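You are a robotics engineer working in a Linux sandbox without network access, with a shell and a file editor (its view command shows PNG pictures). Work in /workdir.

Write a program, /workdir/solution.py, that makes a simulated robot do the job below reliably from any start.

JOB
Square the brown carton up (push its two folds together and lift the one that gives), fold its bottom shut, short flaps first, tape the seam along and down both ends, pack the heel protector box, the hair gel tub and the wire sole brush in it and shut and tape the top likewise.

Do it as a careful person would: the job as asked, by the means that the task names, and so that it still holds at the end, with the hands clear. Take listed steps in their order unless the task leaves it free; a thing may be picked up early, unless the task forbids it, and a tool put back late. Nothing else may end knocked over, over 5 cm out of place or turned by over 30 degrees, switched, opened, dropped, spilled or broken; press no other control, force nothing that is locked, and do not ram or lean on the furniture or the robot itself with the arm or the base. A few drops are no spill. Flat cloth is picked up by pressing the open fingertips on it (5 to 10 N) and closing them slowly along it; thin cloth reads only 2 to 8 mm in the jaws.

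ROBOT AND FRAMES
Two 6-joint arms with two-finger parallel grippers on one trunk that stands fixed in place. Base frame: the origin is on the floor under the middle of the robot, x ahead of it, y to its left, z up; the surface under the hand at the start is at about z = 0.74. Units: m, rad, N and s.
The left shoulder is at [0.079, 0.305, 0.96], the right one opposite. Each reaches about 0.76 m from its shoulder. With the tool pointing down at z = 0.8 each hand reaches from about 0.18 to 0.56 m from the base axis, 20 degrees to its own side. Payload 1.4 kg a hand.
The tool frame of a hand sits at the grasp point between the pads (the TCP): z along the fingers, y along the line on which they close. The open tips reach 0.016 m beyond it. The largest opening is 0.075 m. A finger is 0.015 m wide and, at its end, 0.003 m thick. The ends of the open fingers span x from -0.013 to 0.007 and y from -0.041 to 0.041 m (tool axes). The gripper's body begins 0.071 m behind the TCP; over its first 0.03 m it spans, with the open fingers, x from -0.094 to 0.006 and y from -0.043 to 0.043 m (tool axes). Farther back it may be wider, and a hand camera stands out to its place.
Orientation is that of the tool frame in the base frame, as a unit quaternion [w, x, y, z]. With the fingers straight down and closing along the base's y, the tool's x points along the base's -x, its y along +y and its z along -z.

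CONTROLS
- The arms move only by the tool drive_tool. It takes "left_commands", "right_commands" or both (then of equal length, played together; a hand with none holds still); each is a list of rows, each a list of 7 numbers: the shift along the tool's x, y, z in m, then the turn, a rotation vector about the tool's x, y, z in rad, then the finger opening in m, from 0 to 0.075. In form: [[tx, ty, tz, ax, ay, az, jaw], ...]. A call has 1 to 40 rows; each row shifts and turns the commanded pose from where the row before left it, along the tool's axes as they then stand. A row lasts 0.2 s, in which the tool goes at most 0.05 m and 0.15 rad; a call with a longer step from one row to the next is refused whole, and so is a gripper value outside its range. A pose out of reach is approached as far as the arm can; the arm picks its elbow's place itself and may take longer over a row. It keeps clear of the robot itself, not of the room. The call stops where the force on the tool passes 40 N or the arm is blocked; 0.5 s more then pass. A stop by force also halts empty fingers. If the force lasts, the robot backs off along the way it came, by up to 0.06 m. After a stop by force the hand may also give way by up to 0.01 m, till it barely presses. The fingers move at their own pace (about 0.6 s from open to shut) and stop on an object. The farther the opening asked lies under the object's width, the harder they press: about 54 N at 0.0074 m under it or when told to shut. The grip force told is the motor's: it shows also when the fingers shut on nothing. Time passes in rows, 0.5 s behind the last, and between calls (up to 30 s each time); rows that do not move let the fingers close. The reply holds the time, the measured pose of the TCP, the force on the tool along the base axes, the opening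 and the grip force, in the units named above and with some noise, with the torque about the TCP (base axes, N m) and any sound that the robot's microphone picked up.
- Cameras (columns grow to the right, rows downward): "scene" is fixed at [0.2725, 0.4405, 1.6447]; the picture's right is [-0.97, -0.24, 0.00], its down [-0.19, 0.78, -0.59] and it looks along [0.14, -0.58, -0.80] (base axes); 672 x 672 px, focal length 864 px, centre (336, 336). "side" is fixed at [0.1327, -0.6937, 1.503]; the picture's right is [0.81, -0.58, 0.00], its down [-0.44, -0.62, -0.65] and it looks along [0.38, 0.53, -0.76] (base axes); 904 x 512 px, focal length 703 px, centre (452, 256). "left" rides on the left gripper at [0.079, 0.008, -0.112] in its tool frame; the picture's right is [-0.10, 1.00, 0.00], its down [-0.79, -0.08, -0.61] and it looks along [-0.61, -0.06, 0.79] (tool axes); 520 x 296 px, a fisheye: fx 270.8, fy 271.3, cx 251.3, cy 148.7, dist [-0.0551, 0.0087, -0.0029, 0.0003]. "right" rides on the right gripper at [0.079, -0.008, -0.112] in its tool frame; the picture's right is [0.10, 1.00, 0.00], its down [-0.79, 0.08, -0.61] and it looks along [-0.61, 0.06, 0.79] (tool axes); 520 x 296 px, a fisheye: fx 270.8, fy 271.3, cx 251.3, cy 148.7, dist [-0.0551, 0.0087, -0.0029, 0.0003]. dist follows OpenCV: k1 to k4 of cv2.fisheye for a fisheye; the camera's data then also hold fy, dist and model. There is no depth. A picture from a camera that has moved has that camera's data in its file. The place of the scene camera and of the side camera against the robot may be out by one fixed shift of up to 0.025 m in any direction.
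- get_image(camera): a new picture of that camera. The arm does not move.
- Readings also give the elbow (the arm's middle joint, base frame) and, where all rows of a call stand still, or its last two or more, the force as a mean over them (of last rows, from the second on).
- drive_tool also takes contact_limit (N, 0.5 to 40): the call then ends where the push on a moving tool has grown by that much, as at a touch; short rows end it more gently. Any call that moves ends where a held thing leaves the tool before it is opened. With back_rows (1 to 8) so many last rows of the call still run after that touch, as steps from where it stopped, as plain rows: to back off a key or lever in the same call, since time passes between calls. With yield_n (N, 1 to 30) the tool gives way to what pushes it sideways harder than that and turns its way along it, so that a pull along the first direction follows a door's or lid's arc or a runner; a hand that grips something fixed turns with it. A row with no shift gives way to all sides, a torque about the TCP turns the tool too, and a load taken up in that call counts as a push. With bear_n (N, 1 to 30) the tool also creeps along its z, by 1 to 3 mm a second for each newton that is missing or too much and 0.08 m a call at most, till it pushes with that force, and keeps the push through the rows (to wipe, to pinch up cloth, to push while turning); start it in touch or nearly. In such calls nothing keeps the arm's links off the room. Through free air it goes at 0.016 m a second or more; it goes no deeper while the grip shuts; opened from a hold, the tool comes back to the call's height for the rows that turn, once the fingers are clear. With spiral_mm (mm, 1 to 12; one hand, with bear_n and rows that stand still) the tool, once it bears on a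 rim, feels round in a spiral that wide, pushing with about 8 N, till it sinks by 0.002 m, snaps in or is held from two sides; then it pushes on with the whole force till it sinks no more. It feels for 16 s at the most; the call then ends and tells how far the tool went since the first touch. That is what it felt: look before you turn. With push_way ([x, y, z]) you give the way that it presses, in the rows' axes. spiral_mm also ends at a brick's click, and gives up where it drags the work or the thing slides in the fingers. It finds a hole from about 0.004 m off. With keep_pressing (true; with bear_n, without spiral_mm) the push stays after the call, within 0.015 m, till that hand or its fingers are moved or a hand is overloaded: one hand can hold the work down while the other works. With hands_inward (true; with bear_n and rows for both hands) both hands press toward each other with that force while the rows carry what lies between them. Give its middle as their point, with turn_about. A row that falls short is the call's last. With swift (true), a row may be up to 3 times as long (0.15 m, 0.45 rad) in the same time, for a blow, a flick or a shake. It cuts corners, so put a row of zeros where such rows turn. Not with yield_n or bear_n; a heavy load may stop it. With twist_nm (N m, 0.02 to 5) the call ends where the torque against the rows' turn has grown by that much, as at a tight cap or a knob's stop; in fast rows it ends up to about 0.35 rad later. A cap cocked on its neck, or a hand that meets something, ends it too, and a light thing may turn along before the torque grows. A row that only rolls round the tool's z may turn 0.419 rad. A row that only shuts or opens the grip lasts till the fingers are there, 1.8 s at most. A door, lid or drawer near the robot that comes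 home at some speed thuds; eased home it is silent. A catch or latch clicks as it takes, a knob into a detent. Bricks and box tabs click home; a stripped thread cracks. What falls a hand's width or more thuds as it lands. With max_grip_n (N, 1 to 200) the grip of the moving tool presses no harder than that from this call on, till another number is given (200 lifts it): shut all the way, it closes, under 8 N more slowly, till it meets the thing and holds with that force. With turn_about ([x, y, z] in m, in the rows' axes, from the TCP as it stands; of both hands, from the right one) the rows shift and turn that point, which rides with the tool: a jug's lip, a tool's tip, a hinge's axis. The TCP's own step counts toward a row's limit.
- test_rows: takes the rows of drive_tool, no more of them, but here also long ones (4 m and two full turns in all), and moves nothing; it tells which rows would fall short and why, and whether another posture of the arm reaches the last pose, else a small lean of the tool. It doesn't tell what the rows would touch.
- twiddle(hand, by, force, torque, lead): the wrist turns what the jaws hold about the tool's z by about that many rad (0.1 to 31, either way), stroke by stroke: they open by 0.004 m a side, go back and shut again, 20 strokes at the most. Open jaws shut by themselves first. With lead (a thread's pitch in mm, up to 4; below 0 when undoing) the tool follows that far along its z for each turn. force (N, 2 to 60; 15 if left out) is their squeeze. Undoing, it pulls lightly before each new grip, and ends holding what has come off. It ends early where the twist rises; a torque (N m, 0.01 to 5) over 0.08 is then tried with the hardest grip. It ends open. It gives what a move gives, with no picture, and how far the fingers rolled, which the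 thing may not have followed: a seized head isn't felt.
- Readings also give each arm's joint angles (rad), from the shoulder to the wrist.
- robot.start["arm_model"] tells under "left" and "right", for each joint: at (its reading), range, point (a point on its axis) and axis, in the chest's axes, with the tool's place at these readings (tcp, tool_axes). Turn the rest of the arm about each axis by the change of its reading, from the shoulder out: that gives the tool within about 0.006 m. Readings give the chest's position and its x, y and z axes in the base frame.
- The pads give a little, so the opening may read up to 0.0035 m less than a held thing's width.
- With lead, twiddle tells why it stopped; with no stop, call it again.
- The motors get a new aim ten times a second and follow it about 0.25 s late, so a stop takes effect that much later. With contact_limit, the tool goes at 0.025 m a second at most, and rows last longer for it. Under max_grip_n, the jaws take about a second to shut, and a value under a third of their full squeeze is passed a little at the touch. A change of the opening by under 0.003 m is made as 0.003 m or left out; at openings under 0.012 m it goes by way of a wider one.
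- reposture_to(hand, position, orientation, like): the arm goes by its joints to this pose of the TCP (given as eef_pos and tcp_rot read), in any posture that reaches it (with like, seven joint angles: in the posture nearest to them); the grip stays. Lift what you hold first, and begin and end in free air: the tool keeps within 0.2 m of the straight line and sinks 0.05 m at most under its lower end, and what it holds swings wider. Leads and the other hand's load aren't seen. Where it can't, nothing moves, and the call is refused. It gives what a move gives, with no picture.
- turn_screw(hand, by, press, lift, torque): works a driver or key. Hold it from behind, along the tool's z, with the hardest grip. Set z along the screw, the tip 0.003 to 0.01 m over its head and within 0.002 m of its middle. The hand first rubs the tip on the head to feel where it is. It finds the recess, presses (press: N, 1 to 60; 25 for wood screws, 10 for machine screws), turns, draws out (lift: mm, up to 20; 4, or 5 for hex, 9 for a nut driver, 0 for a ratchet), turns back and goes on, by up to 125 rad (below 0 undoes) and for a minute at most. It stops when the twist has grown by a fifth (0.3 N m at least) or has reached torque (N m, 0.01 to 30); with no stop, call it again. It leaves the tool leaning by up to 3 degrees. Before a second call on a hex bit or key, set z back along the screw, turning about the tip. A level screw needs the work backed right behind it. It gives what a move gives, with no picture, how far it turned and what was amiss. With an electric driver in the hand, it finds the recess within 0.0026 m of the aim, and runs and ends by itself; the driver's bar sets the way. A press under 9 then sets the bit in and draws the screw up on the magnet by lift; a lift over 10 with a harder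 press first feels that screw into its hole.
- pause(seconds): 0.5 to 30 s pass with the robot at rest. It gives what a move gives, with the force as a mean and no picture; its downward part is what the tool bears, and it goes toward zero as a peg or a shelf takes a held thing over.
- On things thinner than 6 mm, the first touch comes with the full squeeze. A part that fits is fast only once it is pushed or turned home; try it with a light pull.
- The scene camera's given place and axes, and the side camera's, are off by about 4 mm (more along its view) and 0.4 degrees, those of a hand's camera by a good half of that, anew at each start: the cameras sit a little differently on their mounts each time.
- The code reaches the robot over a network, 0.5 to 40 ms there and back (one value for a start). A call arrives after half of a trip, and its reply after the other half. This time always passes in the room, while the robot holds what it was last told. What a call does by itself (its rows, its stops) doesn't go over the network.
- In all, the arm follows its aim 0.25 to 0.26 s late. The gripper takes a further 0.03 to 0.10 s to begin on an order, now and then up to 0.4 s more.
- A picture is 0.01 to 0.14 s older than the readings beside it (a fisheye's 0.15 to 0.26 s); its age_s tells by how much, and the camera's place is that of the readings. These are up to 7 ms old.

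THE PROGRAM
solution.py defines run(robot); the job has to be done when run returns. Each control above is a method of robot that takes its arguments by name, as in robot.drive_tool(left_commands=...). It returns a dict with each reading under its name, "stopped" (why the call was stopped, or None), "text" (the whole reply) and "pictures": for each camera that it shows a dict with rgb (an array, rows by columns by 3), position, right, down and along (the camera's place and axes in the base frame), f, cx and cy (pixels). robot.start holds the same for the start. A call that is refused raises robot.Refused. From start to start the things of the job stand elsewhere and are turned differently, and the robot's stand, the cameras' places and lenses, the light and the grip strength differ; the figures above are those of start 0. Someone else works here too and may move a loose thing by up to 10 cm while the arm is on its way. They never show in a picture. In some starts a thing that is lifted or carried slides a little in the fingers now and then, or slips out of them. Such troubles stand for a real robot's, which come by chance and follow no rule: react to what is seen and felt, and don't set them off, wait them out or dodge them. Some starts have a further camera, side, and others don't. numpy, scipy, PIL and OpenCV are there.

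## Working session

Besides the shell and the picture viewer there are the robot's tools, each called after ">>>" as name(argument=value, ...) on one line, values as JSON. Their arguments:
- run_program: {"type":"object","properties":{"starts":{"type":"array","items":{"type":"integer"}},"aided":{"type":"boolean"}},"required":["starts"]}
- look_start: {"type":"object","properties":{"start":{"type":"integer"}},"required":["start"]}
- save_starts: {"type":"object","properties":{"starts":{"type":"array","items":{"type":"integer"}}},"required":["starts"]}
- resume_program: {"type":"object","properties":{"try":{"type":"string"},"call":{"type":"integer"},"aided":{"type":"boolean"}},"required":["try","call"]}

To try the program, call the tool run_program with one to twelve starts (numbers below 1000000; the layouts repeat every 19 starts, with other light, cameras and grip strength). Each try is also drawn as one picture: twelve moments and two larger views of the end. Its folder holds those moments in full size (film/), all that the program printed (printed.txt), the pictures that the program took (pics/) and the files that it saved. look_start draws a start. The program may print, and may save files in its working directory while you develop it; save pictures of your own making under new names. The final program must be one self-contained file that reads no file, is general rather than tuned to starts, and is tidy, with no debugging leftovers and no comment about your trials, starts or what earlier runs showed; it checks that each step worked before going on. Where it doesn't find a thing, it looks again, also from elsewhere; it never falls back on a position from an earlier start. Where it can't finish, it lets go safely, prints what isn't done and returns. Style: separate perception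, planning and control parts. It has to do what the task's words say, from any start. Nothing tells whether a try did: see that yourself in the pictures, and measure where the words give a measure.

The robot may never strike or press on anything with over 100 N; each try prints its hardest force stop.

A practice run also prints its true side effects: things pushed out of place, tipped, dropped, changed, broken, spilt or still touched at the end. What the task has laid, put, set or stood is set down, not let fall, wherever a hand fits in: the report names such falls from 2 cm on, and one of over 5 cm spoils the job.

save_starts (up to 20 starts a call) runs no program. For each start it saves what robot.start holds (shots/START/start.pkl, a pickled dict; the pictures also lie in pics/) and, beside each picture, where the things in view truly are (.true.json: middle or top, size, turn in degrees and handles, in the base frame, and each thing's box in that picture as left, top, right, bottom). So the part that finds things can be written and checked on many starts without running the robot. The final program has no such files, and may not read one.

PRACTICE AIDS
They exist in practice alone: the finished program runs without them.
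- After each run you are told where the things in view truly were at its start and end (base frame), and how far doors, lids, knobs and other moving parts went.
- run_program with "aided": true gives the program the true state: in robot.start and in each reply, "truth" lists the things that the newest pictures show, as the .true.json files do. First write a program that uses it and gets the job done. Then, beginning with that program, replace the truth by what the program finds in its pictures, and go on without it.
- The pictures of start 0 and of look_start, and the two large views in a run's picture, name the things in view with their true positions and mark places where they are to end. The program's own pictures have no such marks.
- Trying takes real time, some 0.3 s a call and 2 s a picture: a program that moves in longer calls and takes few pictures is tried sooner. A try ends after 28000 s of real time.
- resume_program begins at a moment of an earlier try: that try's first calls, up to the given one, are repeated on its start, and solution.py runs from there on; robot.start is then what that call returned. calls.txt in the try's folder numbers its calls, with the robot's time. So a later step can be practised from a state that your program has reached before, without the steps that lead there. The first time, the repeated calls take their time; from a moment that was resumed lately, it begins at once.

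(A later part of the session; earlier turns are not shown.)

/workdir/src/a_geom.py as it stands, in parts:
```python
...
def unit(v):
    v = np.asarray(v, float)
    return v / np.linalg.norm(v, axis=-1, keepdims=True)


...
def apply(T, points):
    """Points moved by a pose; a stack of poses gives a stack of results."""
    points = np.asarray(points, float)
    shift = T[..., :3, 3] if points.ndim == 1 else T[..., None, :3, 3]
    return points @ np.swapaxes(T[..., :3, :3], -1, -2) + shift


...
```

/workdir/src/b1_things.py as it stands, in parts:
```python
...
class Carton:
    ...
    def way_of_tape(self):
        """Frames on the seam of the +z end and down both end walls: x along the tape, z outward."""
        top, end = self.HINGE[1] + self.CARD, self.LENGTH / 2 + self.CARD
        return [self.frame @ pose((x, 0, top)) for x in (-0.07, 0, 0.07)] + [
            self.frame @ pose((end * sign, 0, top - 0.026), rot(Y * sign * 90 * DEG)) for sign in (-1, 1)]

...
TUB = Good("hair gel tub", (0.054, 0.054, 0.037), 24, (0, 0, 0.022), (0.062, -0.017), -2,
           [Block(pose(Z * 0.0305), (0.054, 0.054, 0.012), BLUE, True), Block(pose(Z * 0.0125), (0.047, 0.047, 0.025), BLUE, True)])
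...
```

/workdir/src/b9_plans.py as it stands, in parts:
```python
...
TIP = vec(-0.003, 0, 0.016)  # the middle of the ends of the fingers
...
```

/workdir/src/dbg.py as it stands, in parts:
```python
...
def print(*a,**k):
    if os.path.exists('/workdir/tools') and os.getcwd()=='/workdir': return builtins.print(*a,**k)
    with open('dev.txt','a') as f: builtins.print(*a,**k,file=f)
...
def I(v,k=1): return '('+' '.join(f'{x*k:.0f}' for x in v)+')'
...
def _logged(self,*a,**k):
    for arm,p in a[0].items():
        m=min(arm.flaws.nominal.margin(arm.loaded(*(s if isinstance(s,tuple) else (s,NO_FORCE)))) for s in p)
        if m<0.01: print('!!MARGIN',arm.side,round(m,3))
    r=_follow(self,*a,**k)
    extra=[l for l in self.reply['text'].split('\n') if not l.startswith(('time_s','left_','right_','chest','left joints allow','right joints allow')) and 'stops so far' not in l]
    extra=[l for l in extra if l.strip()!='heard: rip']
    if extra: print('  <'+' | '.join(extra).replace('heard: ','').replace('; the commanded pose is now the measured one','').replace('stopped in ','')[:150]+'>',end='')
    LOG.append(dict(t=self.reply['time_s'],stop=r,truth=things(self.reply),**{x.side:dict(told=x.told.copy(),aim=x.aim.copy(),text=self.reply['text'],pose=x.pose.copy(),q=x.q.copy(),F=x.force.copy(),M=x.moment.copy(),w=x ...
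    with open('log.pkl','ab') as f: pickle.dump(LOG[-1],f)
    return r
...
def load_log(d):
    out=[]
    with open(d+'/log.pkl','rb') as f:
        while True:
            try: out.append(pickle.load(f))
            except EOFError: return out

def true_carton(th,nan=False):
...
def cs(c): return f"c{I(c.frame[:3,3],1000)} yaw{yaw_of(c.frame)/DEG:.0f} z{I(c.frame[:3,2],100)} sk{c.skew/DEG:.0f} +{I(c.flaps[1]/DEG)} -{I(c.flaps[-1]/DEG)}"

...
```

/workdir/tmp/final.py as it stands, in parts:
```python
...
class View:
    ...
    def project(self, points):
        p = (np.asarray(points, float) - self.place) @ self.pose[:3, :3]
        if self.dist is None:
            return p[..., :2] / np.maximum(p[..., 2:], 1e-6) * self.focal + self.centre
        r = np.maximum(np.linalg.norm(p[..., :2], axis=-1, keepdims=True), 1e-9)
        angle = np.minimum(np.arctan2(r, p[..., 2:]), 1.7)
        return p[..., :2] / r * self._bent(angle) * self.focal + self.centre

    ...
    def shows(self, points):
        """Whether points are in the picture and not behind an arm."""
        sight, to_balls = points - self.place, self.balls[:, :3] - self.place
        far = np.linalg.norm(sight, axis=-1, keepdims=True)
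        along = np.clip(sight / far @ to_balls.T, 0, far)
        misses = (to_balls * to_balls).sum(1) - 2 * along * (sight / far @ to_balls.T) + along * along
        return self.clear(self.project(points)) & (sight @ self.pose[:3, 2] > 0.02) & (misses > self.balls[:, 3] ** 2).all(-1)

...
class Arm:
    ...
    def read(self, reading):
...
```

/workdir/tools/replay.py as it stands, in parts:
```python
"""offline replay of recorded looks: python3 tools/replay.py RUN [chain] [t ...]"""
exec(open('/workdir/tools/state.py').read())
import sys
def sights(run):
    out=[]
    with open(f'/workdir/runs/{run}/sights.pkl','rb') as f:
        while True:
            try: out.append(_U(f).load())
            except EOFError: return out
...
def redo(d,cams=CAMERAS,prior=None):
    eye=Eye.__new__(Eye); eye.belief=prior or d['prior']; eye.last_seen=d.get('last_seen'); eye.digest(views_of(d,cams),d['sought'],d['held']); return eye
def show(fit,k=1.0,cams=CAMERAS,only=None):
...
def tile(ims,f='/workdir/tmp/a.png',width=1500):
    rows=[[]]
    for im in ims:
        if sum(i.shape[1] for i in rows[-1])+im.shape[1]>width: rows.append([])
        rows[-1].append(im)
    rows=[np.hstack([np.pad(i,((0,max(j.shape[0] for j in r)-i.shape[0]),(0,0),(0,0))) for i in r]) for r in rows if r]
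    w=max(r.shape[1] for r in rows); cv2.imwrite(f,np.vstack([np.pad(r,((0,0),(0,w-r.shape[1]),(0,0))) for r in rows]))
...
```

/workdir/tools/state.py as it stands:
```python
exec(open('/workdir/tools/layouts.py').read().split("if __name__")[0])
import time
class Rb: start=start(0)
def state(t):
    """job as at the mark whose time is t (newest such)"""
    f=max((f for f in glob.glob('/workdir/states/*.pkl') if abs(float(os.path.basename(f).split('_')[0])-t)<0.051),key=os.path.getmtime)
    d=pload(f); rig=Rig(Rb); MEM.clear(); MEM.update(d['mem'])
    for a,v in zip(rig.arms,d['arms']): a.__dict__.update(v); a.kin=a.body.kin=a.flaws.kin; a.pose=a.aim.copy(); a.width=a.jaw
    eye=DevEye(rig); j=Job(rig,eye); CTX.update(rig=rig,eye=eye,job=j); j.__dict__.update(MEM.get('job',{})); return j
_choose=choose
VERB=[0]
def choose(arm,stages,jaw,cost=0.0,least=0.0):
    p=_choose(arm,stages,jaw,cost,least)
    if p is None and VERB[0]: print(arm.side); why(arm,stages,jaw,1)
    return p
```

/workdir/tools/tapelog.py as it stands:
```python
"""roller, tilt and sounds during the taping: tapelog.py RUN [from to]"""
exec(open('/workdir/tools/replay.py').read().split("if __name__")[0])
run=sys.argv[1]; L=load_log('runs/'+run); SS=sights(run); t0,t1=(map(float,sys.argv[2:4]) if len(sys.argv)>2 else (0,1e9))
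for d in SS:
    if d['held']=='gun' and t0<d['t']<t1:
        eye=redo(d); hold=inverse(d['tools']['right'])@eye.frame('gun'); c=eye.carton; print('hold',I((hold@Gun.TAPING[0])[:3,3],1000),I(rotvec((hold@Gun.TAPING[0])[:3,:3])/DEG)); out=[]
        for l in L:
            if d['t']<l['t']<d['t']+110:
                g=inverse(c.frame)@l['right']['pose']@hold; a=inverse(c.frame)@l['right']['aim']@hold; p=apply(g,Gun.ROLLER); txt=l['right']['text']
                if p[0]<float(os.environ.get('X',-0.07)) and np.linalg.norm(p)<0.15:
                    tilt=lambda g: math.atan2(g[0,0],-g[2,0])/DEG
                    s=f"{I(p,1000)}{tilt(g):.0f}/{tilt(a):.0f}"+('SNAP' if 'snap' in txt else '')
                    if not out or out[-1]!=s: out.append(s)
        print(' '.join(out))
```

>>> run_program(starts=[0,20,21,23], aided=true)

```text
start 0: the program ran to its end; ended at 670 s after 607 calls; force stops 0; side effects: none; picture: runs/097_start0/film.png
truly, at the start (base frame, m): brown carton middle [0.43, -0.27, 0.742], turned -58.0 degrees; heel protector box middle [0.326, 0.103, 0.764], turned -165.0 degrees; brown carton inside top [0.394, -0.292, 0.808], turned -58.0 degrees; hair gel tub middle [0.406, 0.044, 0.766], turned -168.0 degrees; wire sole brush middle [0.383, -0.042, 0.761], turned -171.0 degrees; brown carton front bottom flap middle [0.361, -0.312, 0.742], turned to 0.0 degrees (shut 90.0, open 0.0); brown carton left bottom flap middle [0.346, -0.28, 0.748], turned to 0.0 degrees (shut 90.0, open 0.0); brown carton back bottom flap middle [0.429, -0.423, 0.75], turned to 0.0 degrees (shut 90.0, open 0.0); brown carton left wall middle [0.412, -0.24, 0.748], turned to 2.0 degrees (shut 90.0, open 0.0); brown carton back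 wall middle [0.498, -0.381, 0.75], turned to 178.0 degrees (shut 90.0, open 0.0); brown carton left top flap middle [0.478, -0.199, 0.748], turned to 0.0 degrees (shut 90.0, open 0.0); brown carton front top flap middle [0.499, -0.227, 0.742], turned to 0.0 degrees (shut 90.0, open 0.0); brown carton back top flap middle [0.567, -0.338, 0.75], turned to 0.0 degrees (shut 90.0, open 0.0); red tape gun middle [0.46, -0.673, 0.769], turned 5.0 degrees; goods board middle [0.366, 0.038, 0.744], turned -168.0 degrees; carton leaflet middle [0.785, -0.317, 0.873], turned -107.0 degrees
truly, at the end (base frame, m): brown carton middle [0.533, -0.188, 0.79], turned -53.0 degrees; heel protector box middle [0.464, -0.224, 0.762], turned 127.0 degrees; hair gel tub middle [0.514, 0.075, 0.766], turned -67.0 degrees; wire sole brush middle [0.383, -0.042, 0.761], turned -171.0 degrees; goods board middle [0.366, 0.038, 0.744], turned -168.0 degrees; brown carton left top flap middle [0.418, -0.146, 0.867], turned to 0.0 degrees (shut 90.0, open 0.0); brown carton left wall middle [0.418, -0.146, 0.79], turned to 89.8 degrees (shut 90.0, open 0.0); brown carton front top flap middle [0.533, -0.187, 0.872], turned to -1.5 degrees (shut 90.0, open 0.0); brown carton front bottom flap middle [0.506, -0.208, 0.742], turned to 90.0 degrees (shut 90.0, open 0.0); washing basket middle [0.76, 0.177, 0.785], turned 180.0 degrees; white t-shirt middle [0.772, 0.17, 0.781], its own corners (two of the hem, then the upper outer ends) [[0.776, 0.25, 0.745], [0.795, 0.17, 0.745], [0.671, 0.153, 0.745], [0.843, 0.228, 0.747]], the middle of its top edge [0.712, 0.085, 0.746], 16% lying open; brown carton back bottom flap middle [0.452, -0.248, 0.742], turned to 89.9 degrees (shut 90.0, open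 0.0); brown carton back top flap middle [0.425, -0.268, 0.871], turned to 0.5 degrees (shut 90.0, open 0.0); brown carton back wall middle [0.425, -0.268, 0.79], turned to 90.2 degrees (shut 90.0, open 0.0); brown carton right bottom flap middle [0.52, -0.283, 0.746], turned to 89.6 degrees (shut 90.0, open 0.0); brown carton right top flap middle [0.54, -0.31, 0.867], turned to -0.0 degrees (shut 90.0, open 0.0)
truly, parts that move: brown carton front bottom flap turns from 90 (shut) to 0 (open) degrees: 0 at the start, -0.1 to 90.4 on the way, 90 at the end; brown carton left bottom flap turns from 90 (shut) to 0 (open) degrees: 0 at the start, -23 to 159.7 on the way, 89.6 at the end; brown carton back bottom flap turns from 90 (shut) to 0 (open) degrees: 0 at the start, -11.4 to 90.4 on the way, 89.9 at the end; brown carton left wall turns from 90 (shut) to 0 (open) degrees: 2 at the start, 2 to 135 on the way, 89.8 at the end; brown carton back wall turns from 90 (shut) to 0 (open) degrees: 178 at the start, 45 to 178 on the way, 90.2 at the end; brown carton left top flap turns from 90 (shut) to 0 (open) degrees: 0 at the start, 0 to 0 on the way, 0 at the end; brown carton front top flap turns from 90 (shut) to 0 (open) degrees: 0 at the start, -11.6 to 8.4 on the way, -1.5 at the end; brown carton back top flap turns from 90 (shut) to 0 (open) degrees: 0 at the start, -0.1 to 2 on the way, 0.5 at the end
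stopped at task 6

start 20: the program ran to its end; ended at 975 s after 868 calls; force stops 0; side effects: none; picture: runs/097_start20/film.png
truly, at the start (base frame, m): heel protector box middle [0.443, 0.249, 0.764], turned 47.0 degrees; brown carton inside top [0.351, -0.052, 0.808], turned -110.0 degrees; hair gel tub middle [0.344, 0.259, 0.766], turned 44.0 degrees; wire sole brush middle [0.318, 0.343, 0.761], turned 41.0 degrees; brown carton front bottom flap middle [0.314, -0.039, 0.742], turned to 0.0 degrees (shut 90.0, open 0.0); brown carton left bottom flap middle [0.329, -0.007, 0.748], turned to 0.0 degrees (shut 90.0, open 0.0); brown carton back bottom flap middle [0.27, -0.161, 0.75], turned to 0.0 degrees (shut 90.0, open 0.0); brown carton left wall middle [0.402, -0.033, 0.748], turned to 2.0 degrees (shut 90.0, open 0.0); brown carton right bottom flap middle [0.261, -0.195, 0.744], turned to -0.0 degrees (shut 90.0, open 0.0); brown carton back wall middle [0.346, -0.188, 0.75], turned to 178.0 degrees (shut 90.0, open 0.0); brown carton right wall middle [0.334, -0.222, 0.744], turned to 2.0 degrees (shut 90.0, open 0.0); goods board middle [0.375, 0.284, 0.744], turned 44.0 degrees; brown carton left top flap middle [0.475, -0.059, 0.748], turned to 0.0 degrees (shut 90.0, open 0.0); brown carton front top flap middle [0.467, -0.094, 0.742], turned to 0.0 degrees (shut 90.0, open 0.0); brown carton back top flap middle [0.423, -0.216, 0.75], turned to 0.0 degrees (shut 90.0, open 0.0); brown carton right top flap middle [0.407, -0.248, 0.744], turned to -0.0 degrees (shut 90.0, open 0.0)
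truly, at the end (base frame, m): brown carton middle [0.535, -0.188, 0.79], turned -54.0 degrees; red tape gun middle [0.394, -0.468, 0.769], turned 2.0 degrees; goods board middle [0.375, 0.284, 0.744], turned 44.0 degrees; brown carton back wall middle [0.427, -0.267, 0.79], turned to 90.2 degrees (shut 90.0, open 0.0); brown carton back top flap middle [0.454, -0.247, 0.838], turned to 90.1 degrees (shut 90.0, open 0.0); brown carton right top flap middle [0.522, -0.283, 0.834], turned to 89.7 degrees (shut 90.0, open 0.0); brown carton right wall middle [0.541, -0.309, 0.79], turned to 89.8 degrees (shut 90.0, open 0.0); brown carton front top flap middle [0.508, -0.207, 0.838], turned to 90.0 degrees (shut 90.0, open 0.0); brown carton left top flap middle [0.44, -0.172, 0.834], turned to 89.7 degrees (shut 90.0, open 0.0)
truly, parts that move: brown carton front bottom flap turns from 90 (shut) to 0 (open) degrees: 0 at the start, -0.1 to 90.4 on the way, 90 at the end; brown carton left bottom flap turns from 90 (shut) to 0 (open) degrees: 0 at the start, -22.9 to 158.1 on the way, 89.6 at the end; brown carton back bottom flap turns from 90 (shut) to 0 (open) degrees: 0 at the start, -11.6 to 90.4 on the way, 90 at the end; brown carton left wall turns from 90 (shut) to 0 (open) degrees: 2 at the start, 2 to 135 on the way, 89.8 at the end; brown carton right bottom flap turns from 90 (shut) to 0 (open) degrees: -0 at the start, -2.7 to 100.5 on the way, 89.6 at the end; brown carton back wall turns from 90 (shut) to 0 (open) degrees: 178 at the start, 45 to 178 on the way, 90.2 at the end; brown carton right wall turns from 90 (shut) to 0 (open) degrees: 2 at the start, 2 to 135 on the way, 89.8 at the end; brown carton left top flap turns from 90 (shut) to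 0 (open) degrees: 0 at the start, -24.4 to 159.9 on the way, 89.7 at the end
LEFT []

start 21: the program ran to its end; ended at 844 s after 820 calls; force stops 0; side effects: heel box on the floor; heel box was dropped, not set down; picture: runs/097_start21/film.png
truly, at the start (base frame, m): brown carton middle [0.501, -0.06, 0.742], turned -72.0 degrees; heel protector box middle [0.501, 0.189, 0.764], turned -93.0 degrees; brown carton inside top [0.461, -0.074, 0.808], turned -72.0 degrees; hair gel tub middle [0.582, 0.246, 0.766], turned -96.0 degrees; wire sole brush middle [0.656, 0.198, 0.761], turned -99.0 degrees; brown carton left bottom flap middle [0.417, -0.051, 0.748], turned to 0.0 degrees (shut 90.0, open 0.0); brown carton front bottom flap middle [0.424, -0.086, 0.742], turned to 0.0 degrees (shut 90.0, open 0.0); brown carton back bottom flap middle [0.464, -0.209, 0.75], turned to 0.0 degrees (shut 90.0, open 0.0); brown carton left wall middle [0.491, -0.027, 0.748], turned to 2.0 degrees (shut 90.0, open 0.0); brown carton right bottom flap middle [0.479, -0.241, 0.744], turned to -0.0 degrees (shut 90.0, open 0.0); brown carton back wall middle [0.542, -0.184, 0.75], turned to 178.0 degrees (shut 90.0, open 0.0); brown carton left top flap middle [0.564, -0.003, 0.748], turned to 0.0 degrees (shut 90.0, open 0.0); brown carton right wall middle [0.553, -0.218, 0.744], turned to 2.0 degrees (shut 90.0, open 0.0); brown carton front top flap middle [0.579, -0.035, 0.742], turned to 0.0 degrees (shut 90.0, open 0.0); brown carton back top flap middle [0.619, -0.159, 0.75], turned to 0.0 degrees (shut 90.0, open 0.0); brown carton right top flap middle [0.626, -0.193, 0.744], turned to -0.0 degrees (shut 90.0, open 0.0)
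truly, at the end (base frame, m): brown carton middle [0.525, -0.179, 0.79], turned -55.0 degrees; heel protector box middle [0.198, 0.46, 0.025], turned 94.0 degrees; brown carton inside top [0.471, -0.218, 0.748], turned -55.0 degrees; hair gel tub middle [0.582, 0.246, 0.766], turned -96.0 degrees; wire sole brush middle [0.656, 0.198, 0.761], turned -99.0 degrees; red tape gun middle [0.389, -0.657, 0.769], turned 24.0 degrees; goods board middle [0.575, 0.207, 0.744], turned -96.0 degrees; brown carton back top flap middle [0.417, -0.257, 0.871], turned to 0.4 degrees (shut 90.0, open 0.0); brown carton right top flap middle [0.53, -0.301, 0.867], turned to -0.0 degrees (shut 90.0, open 0.0); brown carton back wall middle [0.416, -0.257, 0.79], turned to 90.3 degrees (shut 90.0, open 0.0); brown carton right wall middle [0.53, -0.301, 0.79], turned to 89.7 degrees (shut 90.0, open 0.0); brown carton back bottom flap middle [0.443, -0.238, 0.742], turned to 89.9 degrees (shut 90.0, open 0.0); brown carton right bottom flap middle [0.511, -0.274, 0.746], turned to 89.6 degrees (shut 90.0, open 0.0)
truly, parts that move: brown carton left bottom flap turns from 90 (shut) to 0 (open) degrees: 0 at the start, -23.5 to 159.4 on the way, 89.6 at the end; brown carton front bottom flap turns from 90 (shut) to 0 (open) degrees: 0 at the start, -0.6 to 90.2 on the way, 90 at the end; brown carton back bottom flap turns from 90 (shut) to 0 (open) degrees: 0 at the start, -11.3 to 90.4 on the way, 89.9 at the end; brown carton left wall turns from 90 (shut) to 0 (open) degrees: 2 at the start, 2 to 135 on the way, 89.7 at the end; brown carton right bottom flap turns from 90 (shut) to 0 (open) degrees: -0 at the start, -2.9 to 102.6 on the way, 89.6 at the end; brown carton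 back wall turns from 90 (shut) to 0 (open) degrees: 178 at the start, 45 to 178 on the way, 90.3 at the end; brown carton left top flap turns from 90 (shut) to 0 (open) degrees: 0 at the start, 0 to 0 on the way, 0 at the end; brown carton right wall turns from 90 (shut) to 0 (open) degrees: 2 at the start, 2 to 135 on the way, 89.7 at the end
stopped at task 5

start 23: the program ran to its end; ended at 1062 s after 892 calls; force stops 1, the hardest at 40 N; side effects: none; picture: runs/097_start23/film.png
truly, at the start (base frame, m): brown carton middle [0.368, -0.26, 0.742], turned 12.0 degrees; heel protector box middle [0.325, 0.152, 0.764], turned -167.0 degrees; brown carton inside top [0.377, -0.301, 0.808], turned 12.0 degrees; hair gel tub middle [0.402, 0.089, 0.766], turned -170.0 degrees; wire sole brush middle [0.377, 0.004, 0.761], turned -173.0 degrees; brown carton left bottom flap middle [0.35, -0.343, 0.748], turned to 0.0 degrees (shut 90.0, open 0.0); brown carton left wall middle [0.334, -0.267, 0.748], turned to 2.0 degrees (shut 90.0, open 0.0); brown carton front bottom flap middle [0.385, -0.339, 0.742], turned to 0.0 degrees (shut 90.0, open 0.0); goods board middle [0.362, 0.085, 0.744], turned -170.0 degrees; brown carton left top flap middle [0.318, -0.191, 0.748], turned to 0.0 degrees (shut 90.0, open 0.0); brown carton front top flap middle [0.351, -0.18, 0.742], turned to 0.0 degrees (shut 90.0, open 0.0); brown carton back bottom flap middle [0.512, -0.312, 0.75], turned to 0.0 degrees (shut 90.0, open 0.0); brown carton back wall middle [0.495, -0.233, 0.75], turned to 178.0 degrees (shut 90.0, open 0.0); brown carton right bottom flap middle [0.546, -0.301, 0.744], turned to -0.0 degrees (shut 90.0, open 0.0); brown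 carton back top flap middle [0.478, -0.153, 0.75], turned to 0.0 degrees (shut 90.0, open 0.0); red tape gun middle [0.459, -0.564, 0.769], turned -11.0 degrees
truly, at the end (base frame, m): brown carton middle [0.526, -0.178, 0.79], turned -55.0 degrees; red tape gun middle [0.462, -0.571, 0.769], turned -12.0 degrees; goods board middle [0.362, 0.085, 0.744], turned -170.0 degrees; brown carton back wall middle [0.417, -0.256, 0.79], turned to 90.2 degrees (shut 90.0, open 0.0); brown carton back top flap middle [0.444, -0.237, 0.838], turned to 90.1 degrees (shut 90.0, open 0.0); brown carton right top flap middle [0.512, -0.273, 0.834], turned to 89.8 degrees (shut 90.0, open 0.0); brown carton right wall middle [0.531, -0.3, 0.79], turned to 89.8 degrees (shut 90.0, open 0.0); brown carton front top flap middle [0.499, -0.198, 0.838], turned to 90.2 degrees (shut 90.0, open 0.0); brown carton left top flap middle [0.432, -0.161, 0.834], turned to 89.8 degrees (shut 90.0, open 0.0)
truly, parts that move: brown carton left bottom flap turns from 90 (shut) to 0 (open) degrees: 0 at the start, -23.2 to 156.4 on the way, 89.6 at the end; brown carton left wall turns from 90 (shut) to 0 (open) degrees: 2 at the start, 2 to 135 on the way, 89.8 at the end; brown carton front bottom flap turns from 90 (shut) to 0 (open) degrees: 0 at the start, -0.2 to 90.4 on the way, 89.8 at the end; brown carton left top flap turns from 90 (shut) to 0 (open) degrees: 0 at the start, -23.6 to 158.5 on the way, 89.8 at the end; brown carton front top flap turns from 90 (shut) to 0 (open) degrees: 0 at the start, -12 to 90.2 on the way, 90.2 at the end; brown carton back bottom flap turns from 90 (shut) to 0 (open) degrees: 0 at the start, -11.9 to 90.4 on the way, 90 at the end; brown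 carton back wall turns from 90 (shut) to 0 (open) degrees: 178 at the start, 45 to 178 on the way, 90.2 at the end; brown carton right bottom flap turns from 90 (shut) to 0 (open) degrees: -0 at the start, -4 to 98.9 on the way, 89.6 at the end
LEFT []
```

```bash
cd /workdir; cat > tools/brief.sh <<'E'
#!/bin/bash
# brief.sh RUN... : the notable lines of dev.txt
for r in "$@"; do echo "== $r"; grep -vE '^(<t[0-9. c]*> )?(\[(both|sheared|square|turned|braced|slid|clamp|carried|tipped|nudged)\]|felt|took gun|place|clasp|carry|slide to)' /workdir/runs/$r/dev.txt | sed -E 's/Done: .*//; s/ c\([0-9 -]*\) yaw-?[0-9]* +(z\([^)]*\) )?/ /; s/np.float[0-9]*//g' | cut -c1-170 | tr '\n' '|' | sed 's/  */ /g'; echo; done
E
chmod +x tools/brief.sh; tools/brief.sh 097_start0 097_start20 097_start21 097_start23
```

```text
== 097_start0
 EYE@6 C(-9 -6 -1)0 sk0 (0 0 0 0)[0.85 382]|<t30.2 c31> |<t49.6 c53> |<t82.0 c77> [squared] sk7 +(0 1 0 0)|<t121.9 c117> |[pinched 0.0250] sk-1 +(14 1 160 0)|[creased] sk3 +(18 1 88 0)|<t207.1 c191> [trapped] sk1 +(84 1 86 37)|<t246.9 c228> [rolled] sk0 +(84 37 85 32)| EYE@303 C(1 -1 0)0 sk0 (-7 1 -2 2)[0.46 1109]| EYE@314 C(1 -1 -1)1 sk0 (-8 1 -3 2)[0.45 994] gun(1 -1 -2)12[0.44 338]|held ('(-0 2 0)', '(-0 1 -0)')| <rip, rip>felt (0 0 -1)| <snap> EYE@393 C(1 -1 1)3 sk0 (0 0 0 0)[0.49 841]|[taped] sk0 +(0 0 0 0)|<t394.0 c341> tints [0.79, 0.8, 0.81, 0.62, 0.76]|<t406.2 c354> |nudge left (3, 0.074, (0.06)) sk0 +(90 90 90 90) -(0 2 0 1)| <right hand out of reach, approached as far as the arm can: row 1 (row 1: the arm can't take that pose from this posture; short by 0.0 m and 0.052 rad)>[carried] sk0 +(|<t486.4 c418> |took heel protector box 0.0503|held ('(0 0 1)', '(-0 0 0)')|release (-25 -10 -22) (-7 -1 -5)| good ('(-12 -8 1)', -180, 3)|<t518.9 c453>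 |took hair gel tub 0.053|A step did not work: stopped in row 11 (right hand): the held thing left the tool; the commanded pose is now the measured one| @t532.0 pack>stow>reach>approach>travel>move>_logged>follow |A step did not work: the hair gel tub has slipped out| @t535.5 let_go>put>bear | EYE@547 tub(13 -25 -6)0[0.15 98]|[again] sk0 +(90 90 90 90)|<t548.6 c478> EYE@554 tub(14 -25 -6)0[0.11 110]| EYE@557 tub(3 3 -6)0[0.38 76]|<t559.5 c492> EYE@568 tub(3 3 -7)0[0.19 127]|A step did not work: the hair gel tub is not where it was| @t567.9 pack>take>reach | EYE@578 tub(2 2 -7)0[0.26 97]|[again] sk0 +(90 90 90 90)|<t580.5 c509> EYE@586 tub(2 2 -7)0[0.25 97]|A step did not work: the hair gel tub is not found| @t638.7 pack>find |[again] sk0 +(90 90 90 90)|<t649.7 c585> EYE@659 tub(3 3 -6)0[0.37 77]|<t661.2 c599> EYE@670 tub(3 3 -6)0[0.19 127]|A step did not work: the hair gel tub is not where it was| @t670.4 pack>take>reach |
== 097_start20
 EYE@7 C(6 8 0)1 sk0 (0 0 0 0)[0.82 609]|<t32.9 c31> | EYE@50 C(-2 -1 4)3 sk-1 (0 0 -1 0)[0.82 679]|<t50.9 c52> |<t80.0 c74> [squared] sk6 +(0 0 0 0)|<t118.5 c112> |[pinched 0.0246] sk1 +(15 1 158 0)|[creased] sk3 +(17 1 83 0)|<t200.2 c185> [trapped] sk-1 +(86 0 84 37)|<t241.5 c223> EYE@246 C(0 -2 -1)0 sk0 (-12 -1 -2 0)[0.63 1101]|[rolled] sk0 +(85 37 85 33)| EYE@286 C(-2 -2 -1)0 sk0 (-11 0 -5 0)[0.61 1078]| EYE@300 C(-1 -1 0)0 sk0 (9 0 -4 7)[0.47 1210]| EYE@311 C(-1 -1 0)0 sk0 (12 0 -4 6)[0.47 962] gun(-1 -3 -4)21[0.43 309]|held ('(-1 0 -2)', '(-1 0 0)')| <snap> EYE@393 C(-3 -1 1)3 sk0 (0 0 0 0)[0.50 792]|[taped] sk0 +(0 0 0 0)|<t394.2 c344> tints [0.75, 0.64, 0.62, 0.6, 0.73]|<t413.7 c365> |<t474.2 c415> |took heel protector box 0.0489|relayed heel protector box (299 93 740)|<t500.7 c438> took heel protector box 0.0494|held ('(-1 -0 -0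)', '(-0 -0 -0)')|release (-24 -12 -22) (-6 0 -5)| good ('(-11 -8 0)', 0, 3)|<t538.8 c477> |took hair gel tub 0.0535|relayed hair gel tub (330 4 740)|<t565.9 c500> took hair gel tub 0.0532|held ('(2 2 0)', '(-0 -3 0)')|release (62 -15 -22) (-1 -1 -1)| good ('(65 -12 1)', 4, 0)|<t610.3 c543> |took wire sole brush 0.0297|relayed wire sole brush (299 -29 741)|<t635.9 c565> took wire sole brush 0.0297|held ('(1 1 0)', '(3 1 0)')|release (38 43 -24) (-7 -1 -3)| good ('(20 41 1)', -5, 0)|<t680.7 c608> |[pinched 0.0240] sk0 +(90 90 90 90)|[creased] sk0 +(90 90 90 90)|<t738.9 c662> [trapped] sk0 +(90 90 90 90)|<t781.1 c701> EYE@786 C(-1 -2 0)0 sk0 (-10 -1 -3 0)[0.61 1077]|[rolled] sk0 +(0 90 90 90)| EYE@828 C(-1 -1 -1)1 sk0 (-8 0 -5 0)[0.61 1013]| EYE@840 C(-3 -1 -1)2 sk-1 (7 4 6 2)[0.50 1080]| EYE@851 C(-3 -1 -1)1 sk-1 (10 4 12 2)[0.47 770] gun(-2 -4 -4)-13[0.48 280]|held ('(0 2 -2)', '(-0 1 0)')| <snap, rip>felt (-5 7 0)| <snap>[taped] sk0 +(0 0 0 0)|<t932.0 c819> tints [0.64, 0.43, 0.57, 0.55, None]|<t950.3 c840> |<t971.1 c865> |
== 097_start21
 EYE@12 box(-2 -9 0)3[0.71 23]|<t34.0 c32> |<t54.2 c56> |<t83.8 c80> [squared] sk6 +(0 1 0 0)|<t124.1 c119> |[pinched 0.0256] sk0 +(0 0 0 0)|[creased] sk-3 +(0 0 0 0)|<t208.2 c194> EYE@248 C(-2 -1 -1)1 sk0 (-27 -1 -2 -1)[0.61 1263]|[trapped] sk0 +(0 1 0 0)|<t249.3 c232> EYE@260 C(-1 -2 0)1 sk-1 (25 0 -3 -2)[0.59 1167]| <row 1 (left hand): the arm was blocked>[jam] sk-3 +(0 0 0 0)| <row 1 (left hand): the arm was blocked>[jam] sk-1 +(0 0 0 0)| <row 4 (left hand): the arm was blocked> <row 6 (left hand): the arm was blocked>[jam] sk-1 +(0 0 0 0)|[trapped] sk-2 +(0 0 0 0)|<t308.4 c282> [rolled] sk0 +(0 1 0 0)|<t332.2 c301> EYE@342 C(-1 -1 2)2 sk0 (0 0 0 0)[0.67 741]| EYE@377 gun(-1 -3 -3)21[0.55 257]|held ('(-1 4 -1)', '(0 0 0)')| <snap,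 rip>felt (-0 -0 9)| <snap> EYE@458 C(-2 -1 6)4 sk0 (0 0 0 0)[0.55 635]|[taped] sk0 +(0 0 0 0)|<t459.6 c400> tints [0.71, 0.49, 0.33, 0.94, 0.74]|<t471.7 c413> | EYE@481 C(-4 -2 2)1 sk0 (0 0 0 0)[0.44 915]|<t534.6 c466> |took heel protector box 0.0491| <thud> EYE@563 box(131 -377 732)45[0.00 122]|relayed heel protector box (329 83 741)|<t564.1 c489> EYE@566 box(130 -377 731)45[0.01 136]|A step did not work: the heel protector box is not found| @t613.0 pack>find |[again] sk0 +(90 90 90 90)|<t623.9 c562> A step did not work: the heel protector box is not found| @t670.2 pack>find |[again] sk0 +(90 90 90 90)|<t681.9 c629> A step did not work: the heel protector box is not found| @t729.0 pack>find |[again] sk0 +(90 90 90 90)|<t740.7 c696> A step did not work: the heel protector box is not found| @t786.5 pack>find |[again] sk0 +(90 90 90 90)|<t798.0 c763> A step did not work: the heel protector box is not found| @t844.1 pack>find |
== 097_start23
 EYE@6 C(-11 5 0)0 sk0 (0 0 0 0)[0.75 474]|<t31.2 c31> |<t50.1 c53> |<t114.8 c99> A step did not work: stopped in row 4 (right hand): the force on the tool passed its limit at 40 N (the readings are from after the stop); the commanded pose| @t125.5 square_up>squeeze>_logged>follow |[again] sk88 +(0 1 0 0)|<t140.5 c125> [squared] sk5 +(0 0 0 0)|<t180.3 c165> |A step did not work: the fingers missed a flap| @t189.3 carry>pinch | EYE@201 C(-33 22 9)2 sk-7 (50 5 -6 50)[0.25 906]| EYE@216 C(-33 21 9)2 sk-7 (50 5 -6 50)[0.24 890]| EYE@231 C(-32 20 9)2 sk-7 (50 5 -6 50)[0.24 805]| EYE@248 C(0 4 1)0 sk4 (6 0 4 0)[0.59 879]|[again] sk17 +(0 -1 0 0)| <right hand out of reach, approached as far as the arm can: row 1 (row 1: the arm can't take that pose from this posture; short by 0.0 m and 0.052 rad)>[carried] sk18 +|[pinched 0.0246] sk-2 +(14 1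 156 0)|[creased] sk3 +(18 1 83 0)|<t347.5 c278> [trapped] sk0 +(85 1 85 37)|<t387.3 c315> [rolled] sk0 +(85 38 85 34)| EYE@457 gun(0 -1 -3)-30[0.43 448]|held ('(1 0 -0)', '(0 0 1)')| <snap> EYE@538 C(0 -1 1)3 sk0 (0 0 0 0)[0.50 612]|[taped] sk0 +(0 0 0 0)|<t539.5 c431> tints [0.73, 0.71, 0.72, 0.88, 0.67]|<t547.8 c438> |nudge left (2, 0.048100000000000004, (0.075)) sk1 +(90 90 90 90) -(1 1 0 1)| <right hand out of reach, approached as far as the arm can: row 1 (row 1: the arm can't take that pose from this posture; short by 0.0 m and 0.052 rad)>[carried] sk0 +(|<t631.3 c503> |took heel protector box 0.0495|relayed heel protector box (300 -88 740)|<t654.2 c525> took heel protector box 0.0492|held ('(0 -1 2)', '(-0 -0 0)')|release (-25 -11 -21) (-6 -2 -5)| good ('(-12 -7 1)', -180, 3)|<t693.2 c562> |took hair gel tub 0.0534| EYE@714 brush(-5 -2 1)0[0.61 92] box(-6 -2 -1)0[0.61 35] C(-5 -2 0)0 sk0 (0 0 0 -1)[0.64 1012]|held ('(-1 0 1)', '(-1 3 -0)')|release (62 -17 -21) (0 -0 -1)| good ('(61 -11 3)', 66, 0)|<t733.7 c601> |took wire sole brush 0.0294|held ('(-1 -0 1)', '(2 0 0)')|release (38 43 -22) (-7 -1 -2)| good ('(18 43 2)', -2, 0)|<t771.5 c640> |[pinched 0.0243] sk0 +(16 -1 158 0)|[creased] sk0 +(17 -1 86 0)|<t828.8 c693> EYE@834 C(-1 0 0)0 sk0 (-1 0 37 0)[0.62 1067]| EYE@839 C(-1 0 0)0 sk0 (-1 0 38 -1)[0.62 1157]|[trapped] sk0 +(85 -1 86 37)|<t871.7 c732> EYE@876 C(0 -1 -1)0 sk0 (2 0 35 -1)[0.58 889]| EYE@893 C(0 -2 -1)0 sk0 (0 0 44 -1)[0.55 1496]|[rolled] sk0 +(85 38 86 37)| EYE@918 C(0 -1 -1)0 sk0 (0 0 26 0)[0.55 1188]| EYE@930 C(0 -1 -1)1 sk1 (1 7 4 2)[0.48 1050]| EYE@941 C(0 -1 -1)1 sk1 (1 7 8 2)[0.48 795] gun(-1 -3 -3)40[0.45 433]|held ('(2 1 0)', '(0 1 -0)')| <rip, rip>felt (0 0 -0)| <snap, rip>felt (-1 1 -0)| <snap>[taped] sk0 +(0 0 0 0)|<t1021.9 c850> tints [0.64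, 0.75, 0.74, 0.58, 0.62]|<t1036.0 c864> |<t1058.3 c889> |
```

```bash
cd /workdir && cat > tools/seg.py <<'E'
"""seg.py RUN t0 t1 side [thing]: hand, lag, force and a thing's truth call by call"""
exec(open('/workdir/tools/state.py').read())
import sys
run,t0,t1,side=sys.argv[1],float(sys.argv[2]),float(sys.argv[3]),{'l':'left','r':'right'}[sys.argv[4][0]]
for l in load_log('runs/'+run):
    if t0<=l['t']<=t1:
        r=l[side]; s=''
        for n,t in l['truth'].items():
            if len(sys.argv)>5 and sys.argv[5] in n and not n.startswith('brown'): s=f"{I(t['centre'],1000)} y{t['yaw']:.0f} t{t.get('tilt')}"
        if len(sys.argv)>5 and sys.argv[5]=='carton' and true_carton(l['truth']): s=cs(true_carton(l['truth']))
        extra=[x for x in r['text'].split('\n') if x.strip() and not x.startswith(('time_s','left_','right_','chest','left joints allow','right joints allow')) and 'stops so far' not in x]
        print(l['t'],I(apply(r['pose'],TIP),1000),'z'+I(r['pose'][:3,2],100),'lag'+I(apply(r['aim'],TIP)-apply(r['pose'],TIP),1000),'F'+I(r['F']),r['w'],s.replace('-0 ','0 '),' '.join(extra)[:60])
E
python3 tools/seg.py 097_start21 543 566 l heel; python3 tools/seg.py 097_start0 526 537 r tub; python3 tools/replay.py 097_start0 568 >/dev/null; python3 - <<'E'
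exec(open('/workdir/tools/replay.py').read().split("if __name__")[0])
d=[d for d in sights('097_start0') if 567<d['t']<569][0]; print(d['truth']['hair gel tub'])
tile(show(redo(d).fit,3,only=TUB.name))
E
```

```text
543.4 (501 190 840) z(-0 -0 -100) lag(0 -0 -4) F(-1 1 0) 0.0744 (501 189 764) y-93 t0 
544.1 (503 190 837) z(0 0 -100) lag(-2 0 -1) F(1 1 1) 0.0744 (501 189 764) y-93 t0 
544.8 (501 190 835) z(-0 0 -100) lag(-0 -1 1) F(4 -0 1) 0.0744 (501 189 764) y-93 t0 
547.6 (501 189 766) z(0 0 -100) lag(1 1 -0) F(0 -0 1) 0.0744 (501 189 764) y-93 t0 
550.1 (500 190 763) z(0 0 -100) lag(2 0 3) F(2 -0 -0) 0.0491 (499 189 764) y-92 t0 
551.2 (500 190 798) z(-1 0 -100) lag(2 0 8) F(-4 0 -2) 0.0491 (499 189 799) y-92 t1 
555.9 (331 92 797) z(-0 0 -100) lag(-1 -2 1) F(3 -1 -1) 0.0491 (330 93 797) y141 t0 
556.6 (330 90 797) z(-0 0 -100) lag(0 -0 1) F(2 -1 0) 0.0491 (328 91 798) y140 t0 
557.9 (331 88 762) z(1 -0 -100) lag(-1 2 -4) F(-0 1 2) 0.0491 (330 89 762) y140 t1 
558.7 (329 89 758) z(1 -0 -100) lag(1 1 0) F(1 -1 1) 0.0491 (328 90 758) y140 t0 
559.4 (329 89 758) z(0 -0 -100) lag(1 1 -0) F(-4 4 -1) 0.0491 (328 90 758) y140 t0 
560.3 (330 89 758) z(0 -0 -100) lag(0 1 -0) F(-1 1 -1) 0.075 (246 167 55) y115 t102 heard: thud
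561.6 (329 90 825) z(-0 0 -100) lag(1 0 3) F(2 -2 -1) 0.075 (198 460 25) y94 t90 
565.2 (291 116 917) z(6 -5 -100) lag(-2 -0 -0) F(5 -4 0) 0.075 (198 460 25) y94 t90 
527.5 (404 44 768) z(-13 16 -98) lag(0 -1 2) F(1 0 0) 0.053 (405 44 766) y-168 t0 
528.6 (401 43 802) z(-14 15 -98) lag(3 1 8) F(-2 -1 -2) 0.053 (403 42 800) y-168 t1 
534.1 (530 51 974) z(50 38 -78) lag(-1 -1 -1) F(10 5 3) 0.0 (514 75 766) y-67 t82 
535.5 (504 31 1023) z(50 38 -78) lag(-3 -2 -2) F(4 4 1) 0.0 (514 75 766) y-67 t82 
{'name': 'hair gel tub', 'centre': [0.514, 0.075, 0.766], 'size': [0.054, 0.054, 0.037], 'yaw': -67.0, 'tilt': 82, 'foot_top_z': [0.732, 0.799]}
```

View /workdir/tmp/a.png

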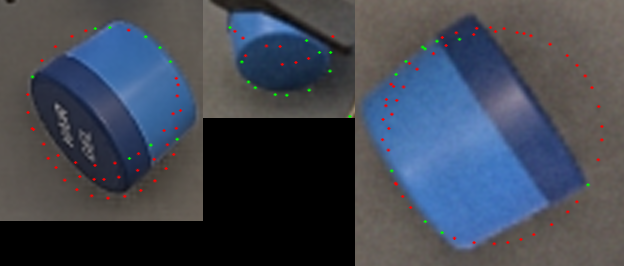

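```bash
cd /workdir && for r in 20 21 23; do X=-0.1 python3 tools/tapelog.py 097_start$r | grep -v hold | sed -E 's/.*(\([^)]*\)[0-9/]* \([^)]*\)[0-9/]* \([^)]*\)[0-9/]* \([^)]*\)[0-9/]*SNAP)/\1/;' | cut -c1-10 >/dev/null; X=-0.1 python3 tools/tapelog.py 097_start$r | grep -v hold | cut -c1-260; done; python3 tools/seg.py 097_start23 121 127 r carton | cut -c1-150;  python3 tools/seg.py 097_start23 186 190 r carton | cut -c1-150; grep -h "^.*carry " runs/097_start*/dev.txt | sed 's/.*carry/carry/' | cut -c1-140
```

```text
(-118 3 52)58/60 (-114 1 52)58/60 (-118 -2 35)62/62 (-116 -2 20)62/62 (-108 -5 20)62/62 (-109 0 7)62/62 (-109 0 -4)62/62 (-110 -1 -10)52/52 (-110 -2 -9)44/44 (-112 -2 -7)36/36SNAP (-142 -3 -10)36/36 (-143 -3 -10)35/36
(-116 4 51)58/60 (-114 2 50)58/60 (-120 1 35)62/62 (-118 3 20)62/62 (-117 2 21)62/62 (-117 2 20)62/62 (-102 -8 22)63/62 (-102 -3 18)62/62 (-102 -1 10)62/62 (-102 -1 -2)62/62SNAP (-103 6 -9)50/52 (-103 -0 -7)44/44 (-106 2 -8)36/36SNAP (-138 -3 -17)35/36 (-138 -
(-102 -2 60)59/59 (-114 -3 59)62/61 (-131 -1 36)63/63 (-125 -3 20)63/63 (-123 -2 20)63/63 (-123 -3 20)63/63 (-123 -2 20)63/63 (-107 -9 21)65/63 (-106 -3 21)64/63 (-107 -0 11)64/63 (-106 -0 -1)63/63 (-106 4 -9)52/53 (-104 -3 -11)45/45 (-106 -1 -9)38/37SNAP (-13
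(-115 0 56)60/60 (-127 2 37)61/62 (-120 -1 20)62/62 (-120 -1 19)62/62 (-107 -7 21)63/62 (-107 -1 18)63/62 (-107 0 10)62/62 (-106 -0 -2)62/62 (-106 4 -8)51/52 (-105 -3 -9)45/44 (-108 1 -7)36/36SNAP (-140 -4 -11)36/36 (-140 -3 -11)36/36
(-117 1 52)60/60 (-127 0 32)61/62 (-122 2 18)62/62 (-112 -5 19)63/62 (-112 1 7)62/62 (-112 -1 -4)62/62SNAP (-113 -1 -7)52/52 (-112 -2 -7)45/44 (-115 -1 -7)36/36SNAP (-146 -6 -11)36/36
121.5 (398 -446 786) z(6 57 -82) lag(-1 0 -1) F(-0 0 0) 0.0048 c(417 -259 746) yaw-96 z(100 -10 0) sk-88 +(0 0 0 0) -(0 0 0 1) 
124.3 (398 -448 742) z(6 56 -82) lag(-1 3 4) F(-1 2 3) 0.0048 c(416 -259 746) yaw-96 z(100 -10 1) sk-88 +(0 0 0 0) -(0 0 0 1) 
188.2 (334 -267 884) z(61 -76 -22) lag(1 -0 1) F(-0 -5 2) 0.0498 c(448 -225 806) yaw-102 z(98 -21 0) sk-18 +(0 0 0 0) -(0 0 0 1) 
189.3 (334 -268 884) z(60 -77 -22) lag(1 0 2) F(-0 -0 -1) 0.0 c(458 -234 809) yaw-99 z(99 -15 -4) sk-17 +(0 0 0 0) -(0 0 0 -1) 
190.0 (334 -268 883) z(61 -76 -22) lag(0 -0 0) F(-0 -0 1) 0.0 c(458 -234 809) yaw-99 z(99 -15 -4) sk-17 +(0 0 0 0) -(0 0 0 -1) 
carry right c(440 -210 854) yaw-56 z(0 0 100) sk7 +(-1 -0 0 2) -(-1 -1 -0 -0) (0.23, 0.019, 0.0198)
carry right c(470 -220 792) yaw-55 z(0 0 100) sk-0 +(-0 -0 -0 2) -(90 90 90 90) (0.16, 0.0072, 0.0072)
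carry right c(440 -210 854) yaw-56 z(0 0 100) sk6 +(-0 -1 1 4) -(-0 -0 1 -0) (0.23, 0.0152, 0.0152)
carry right c(470 -220 792) yaw-55 z(0 0 100) sk0 +(-0 0 1 4) -(90 90 90 90) (0.19, 0.0156, 0.0156)
carry right c(440 -210 854) yaw-56 z(0 0 100) sk6 +(-1 -1 1 4) -(-1 -3 1 1) (0.16, 0.0097, 0.0141)
carry right c(470 -220 792) yaw-55 z(0 0 100) sk-0 +(-1 0 2 4) -(90 90 90 90) (0.14, 0.0087, 0.0105)
carry right c(440 -210 854) yaw-56 z(0 0 100) sk5 +(-1 0 0 5) -(-1 -1 -0 1) (0.11, 0.0067, 0.0067)
carry right c(440 -210 854) yaw-56 z(0 0 100) sk21 +(6 -1 4 1) -(-2 -1 2 -2) (0.22, 0.0156, 0.0156)
carry right c(470 -220 792) yaw-55 z(0 0 100) sk0 +(-0 1 1 4) -(90 90 90 90) (0.13, 0.005, 0.0061)
```

```bash
cd /workdir && sed -i "s/('SNAP' if 'snap' in txt else '')/('SNAP' if 'snap' in txt else '')+'r'*txt.count('rip\\\\n')*0+('~' if 'heard' in txt and 'rip' in txt.split('heard')[1].split(chr(10))[0] else '')/; s/if p\[0\]<float(os.environ.get('X',-0.07))/if float(os.environ.get('X0',-1))<p[0]<float(os.environ.get('X',-0.07))/" tools/tapelog.py; for r in 21 20 23 0; do X0=0.02 X=0.2 python3 tools/tapelog.py 097_start$r | grep -v hold | sed -E 's/\/-?[0-9]+//g' | cut -c1-330; done; cat > tmp/v2.py <<'E'
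exec(open('/workdir/tools/replay.py').read().split("if __name__")[0])
L=sights('097_start21'); ims=[]
for d in L:
    if 460<d['t']<472:
        eye=redo(d); c=eye.carton
        for v in eye.fit.views:
            f=c.way_of_tape()[-1]
            if unit(v.place-f[:3,3])@f[:3,2]>0.05 and v.shows(f[None,:3,3])[0]:
                p=v.project(apply(c.frame,(0.07,0,0.05))).astype(int); im=v.rgb[max(0,p[1]-60):p[1]+60,max(0,p[0]-70):p[0]+70,::-1].astype(np.uint8); ims.append(cv2.resize(im,None,fx=3,fy=3,interpolation=cv2.INTER_CUBIC))
tile(ims[-3:])
E
python3 tmp/v2.py
```

```text
(143 1 0)-0 (116 -2 -1)0 (110 -2 1)1~ (108 -2 14)-0~ (107 -1 19)-0 (105 -2 37)-0~ (95 2 63)-1 (83 3 64)-1 (97 3 71)9 (95 1 65)6 (73 1 67)9 (69 1 64)8 (56 -5 56)9SNAP~ (57 -2 56)10 (50 -3 54)12 (35 -1 54)13~ (32 1 54)13
(146 1 2)0 (117 0 0)0 (112 -0 4)0~ (112 -1 13)0~ (111 -1 18)-0 (111 -1 40)-0~ (83 -4 59)-4 (94 6 77)8 (95 1 66)6 (73 2 65)8 (58 -6 57)9 (59 -2 57)10 (52 -4 55)12~ (36 1 55)13~ (32 -0 56)12~
(145 1 1)0 (118 0 2)0 (111 1 3)-0~ (111 0 18)0~ (111 1 38)0 (85 -4 59)-4 (90 2 70)7 (93 0 68)6 (71 -1 62)8 (61 -3 58)10~ (52 -4 57)12 (34 -1 57)13~
(145 2 -1)0 (118 1 -1)0 (113 1 2)1~ (113 -1 16)1~ (111 -2 37)-0~ (85 -4 60)-4 (91 7 75)7 (96 2 68)7 (71 1 66)8 (58 -6 59)9~ (58 -1 59)10 (52 -3 57)12 (34 -0 57)13~
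(143 -1 -1)-0 (116 1 -0)0 (107 0 3)-0~ (108 -1 15)0~ (107 -1 38)0~ (95 1 60)-1 (93 0 70)6 (67 -1 63)8 (59 -5 59)10~ (51 -5 57)12 (50 -3 57)12 (36 2 57)13~ (31 0 58)13
(143 -2 -2)0 (116 -0 1)1 (111 1 2)1~ (110 0 15)0~ (108 -1 39)0~ (102 -2 60)-1 (91 1 68)6 (69 0 67)9 (59 -3 61)10 (52 -3 59)13~ (34 -0 59)13~
```

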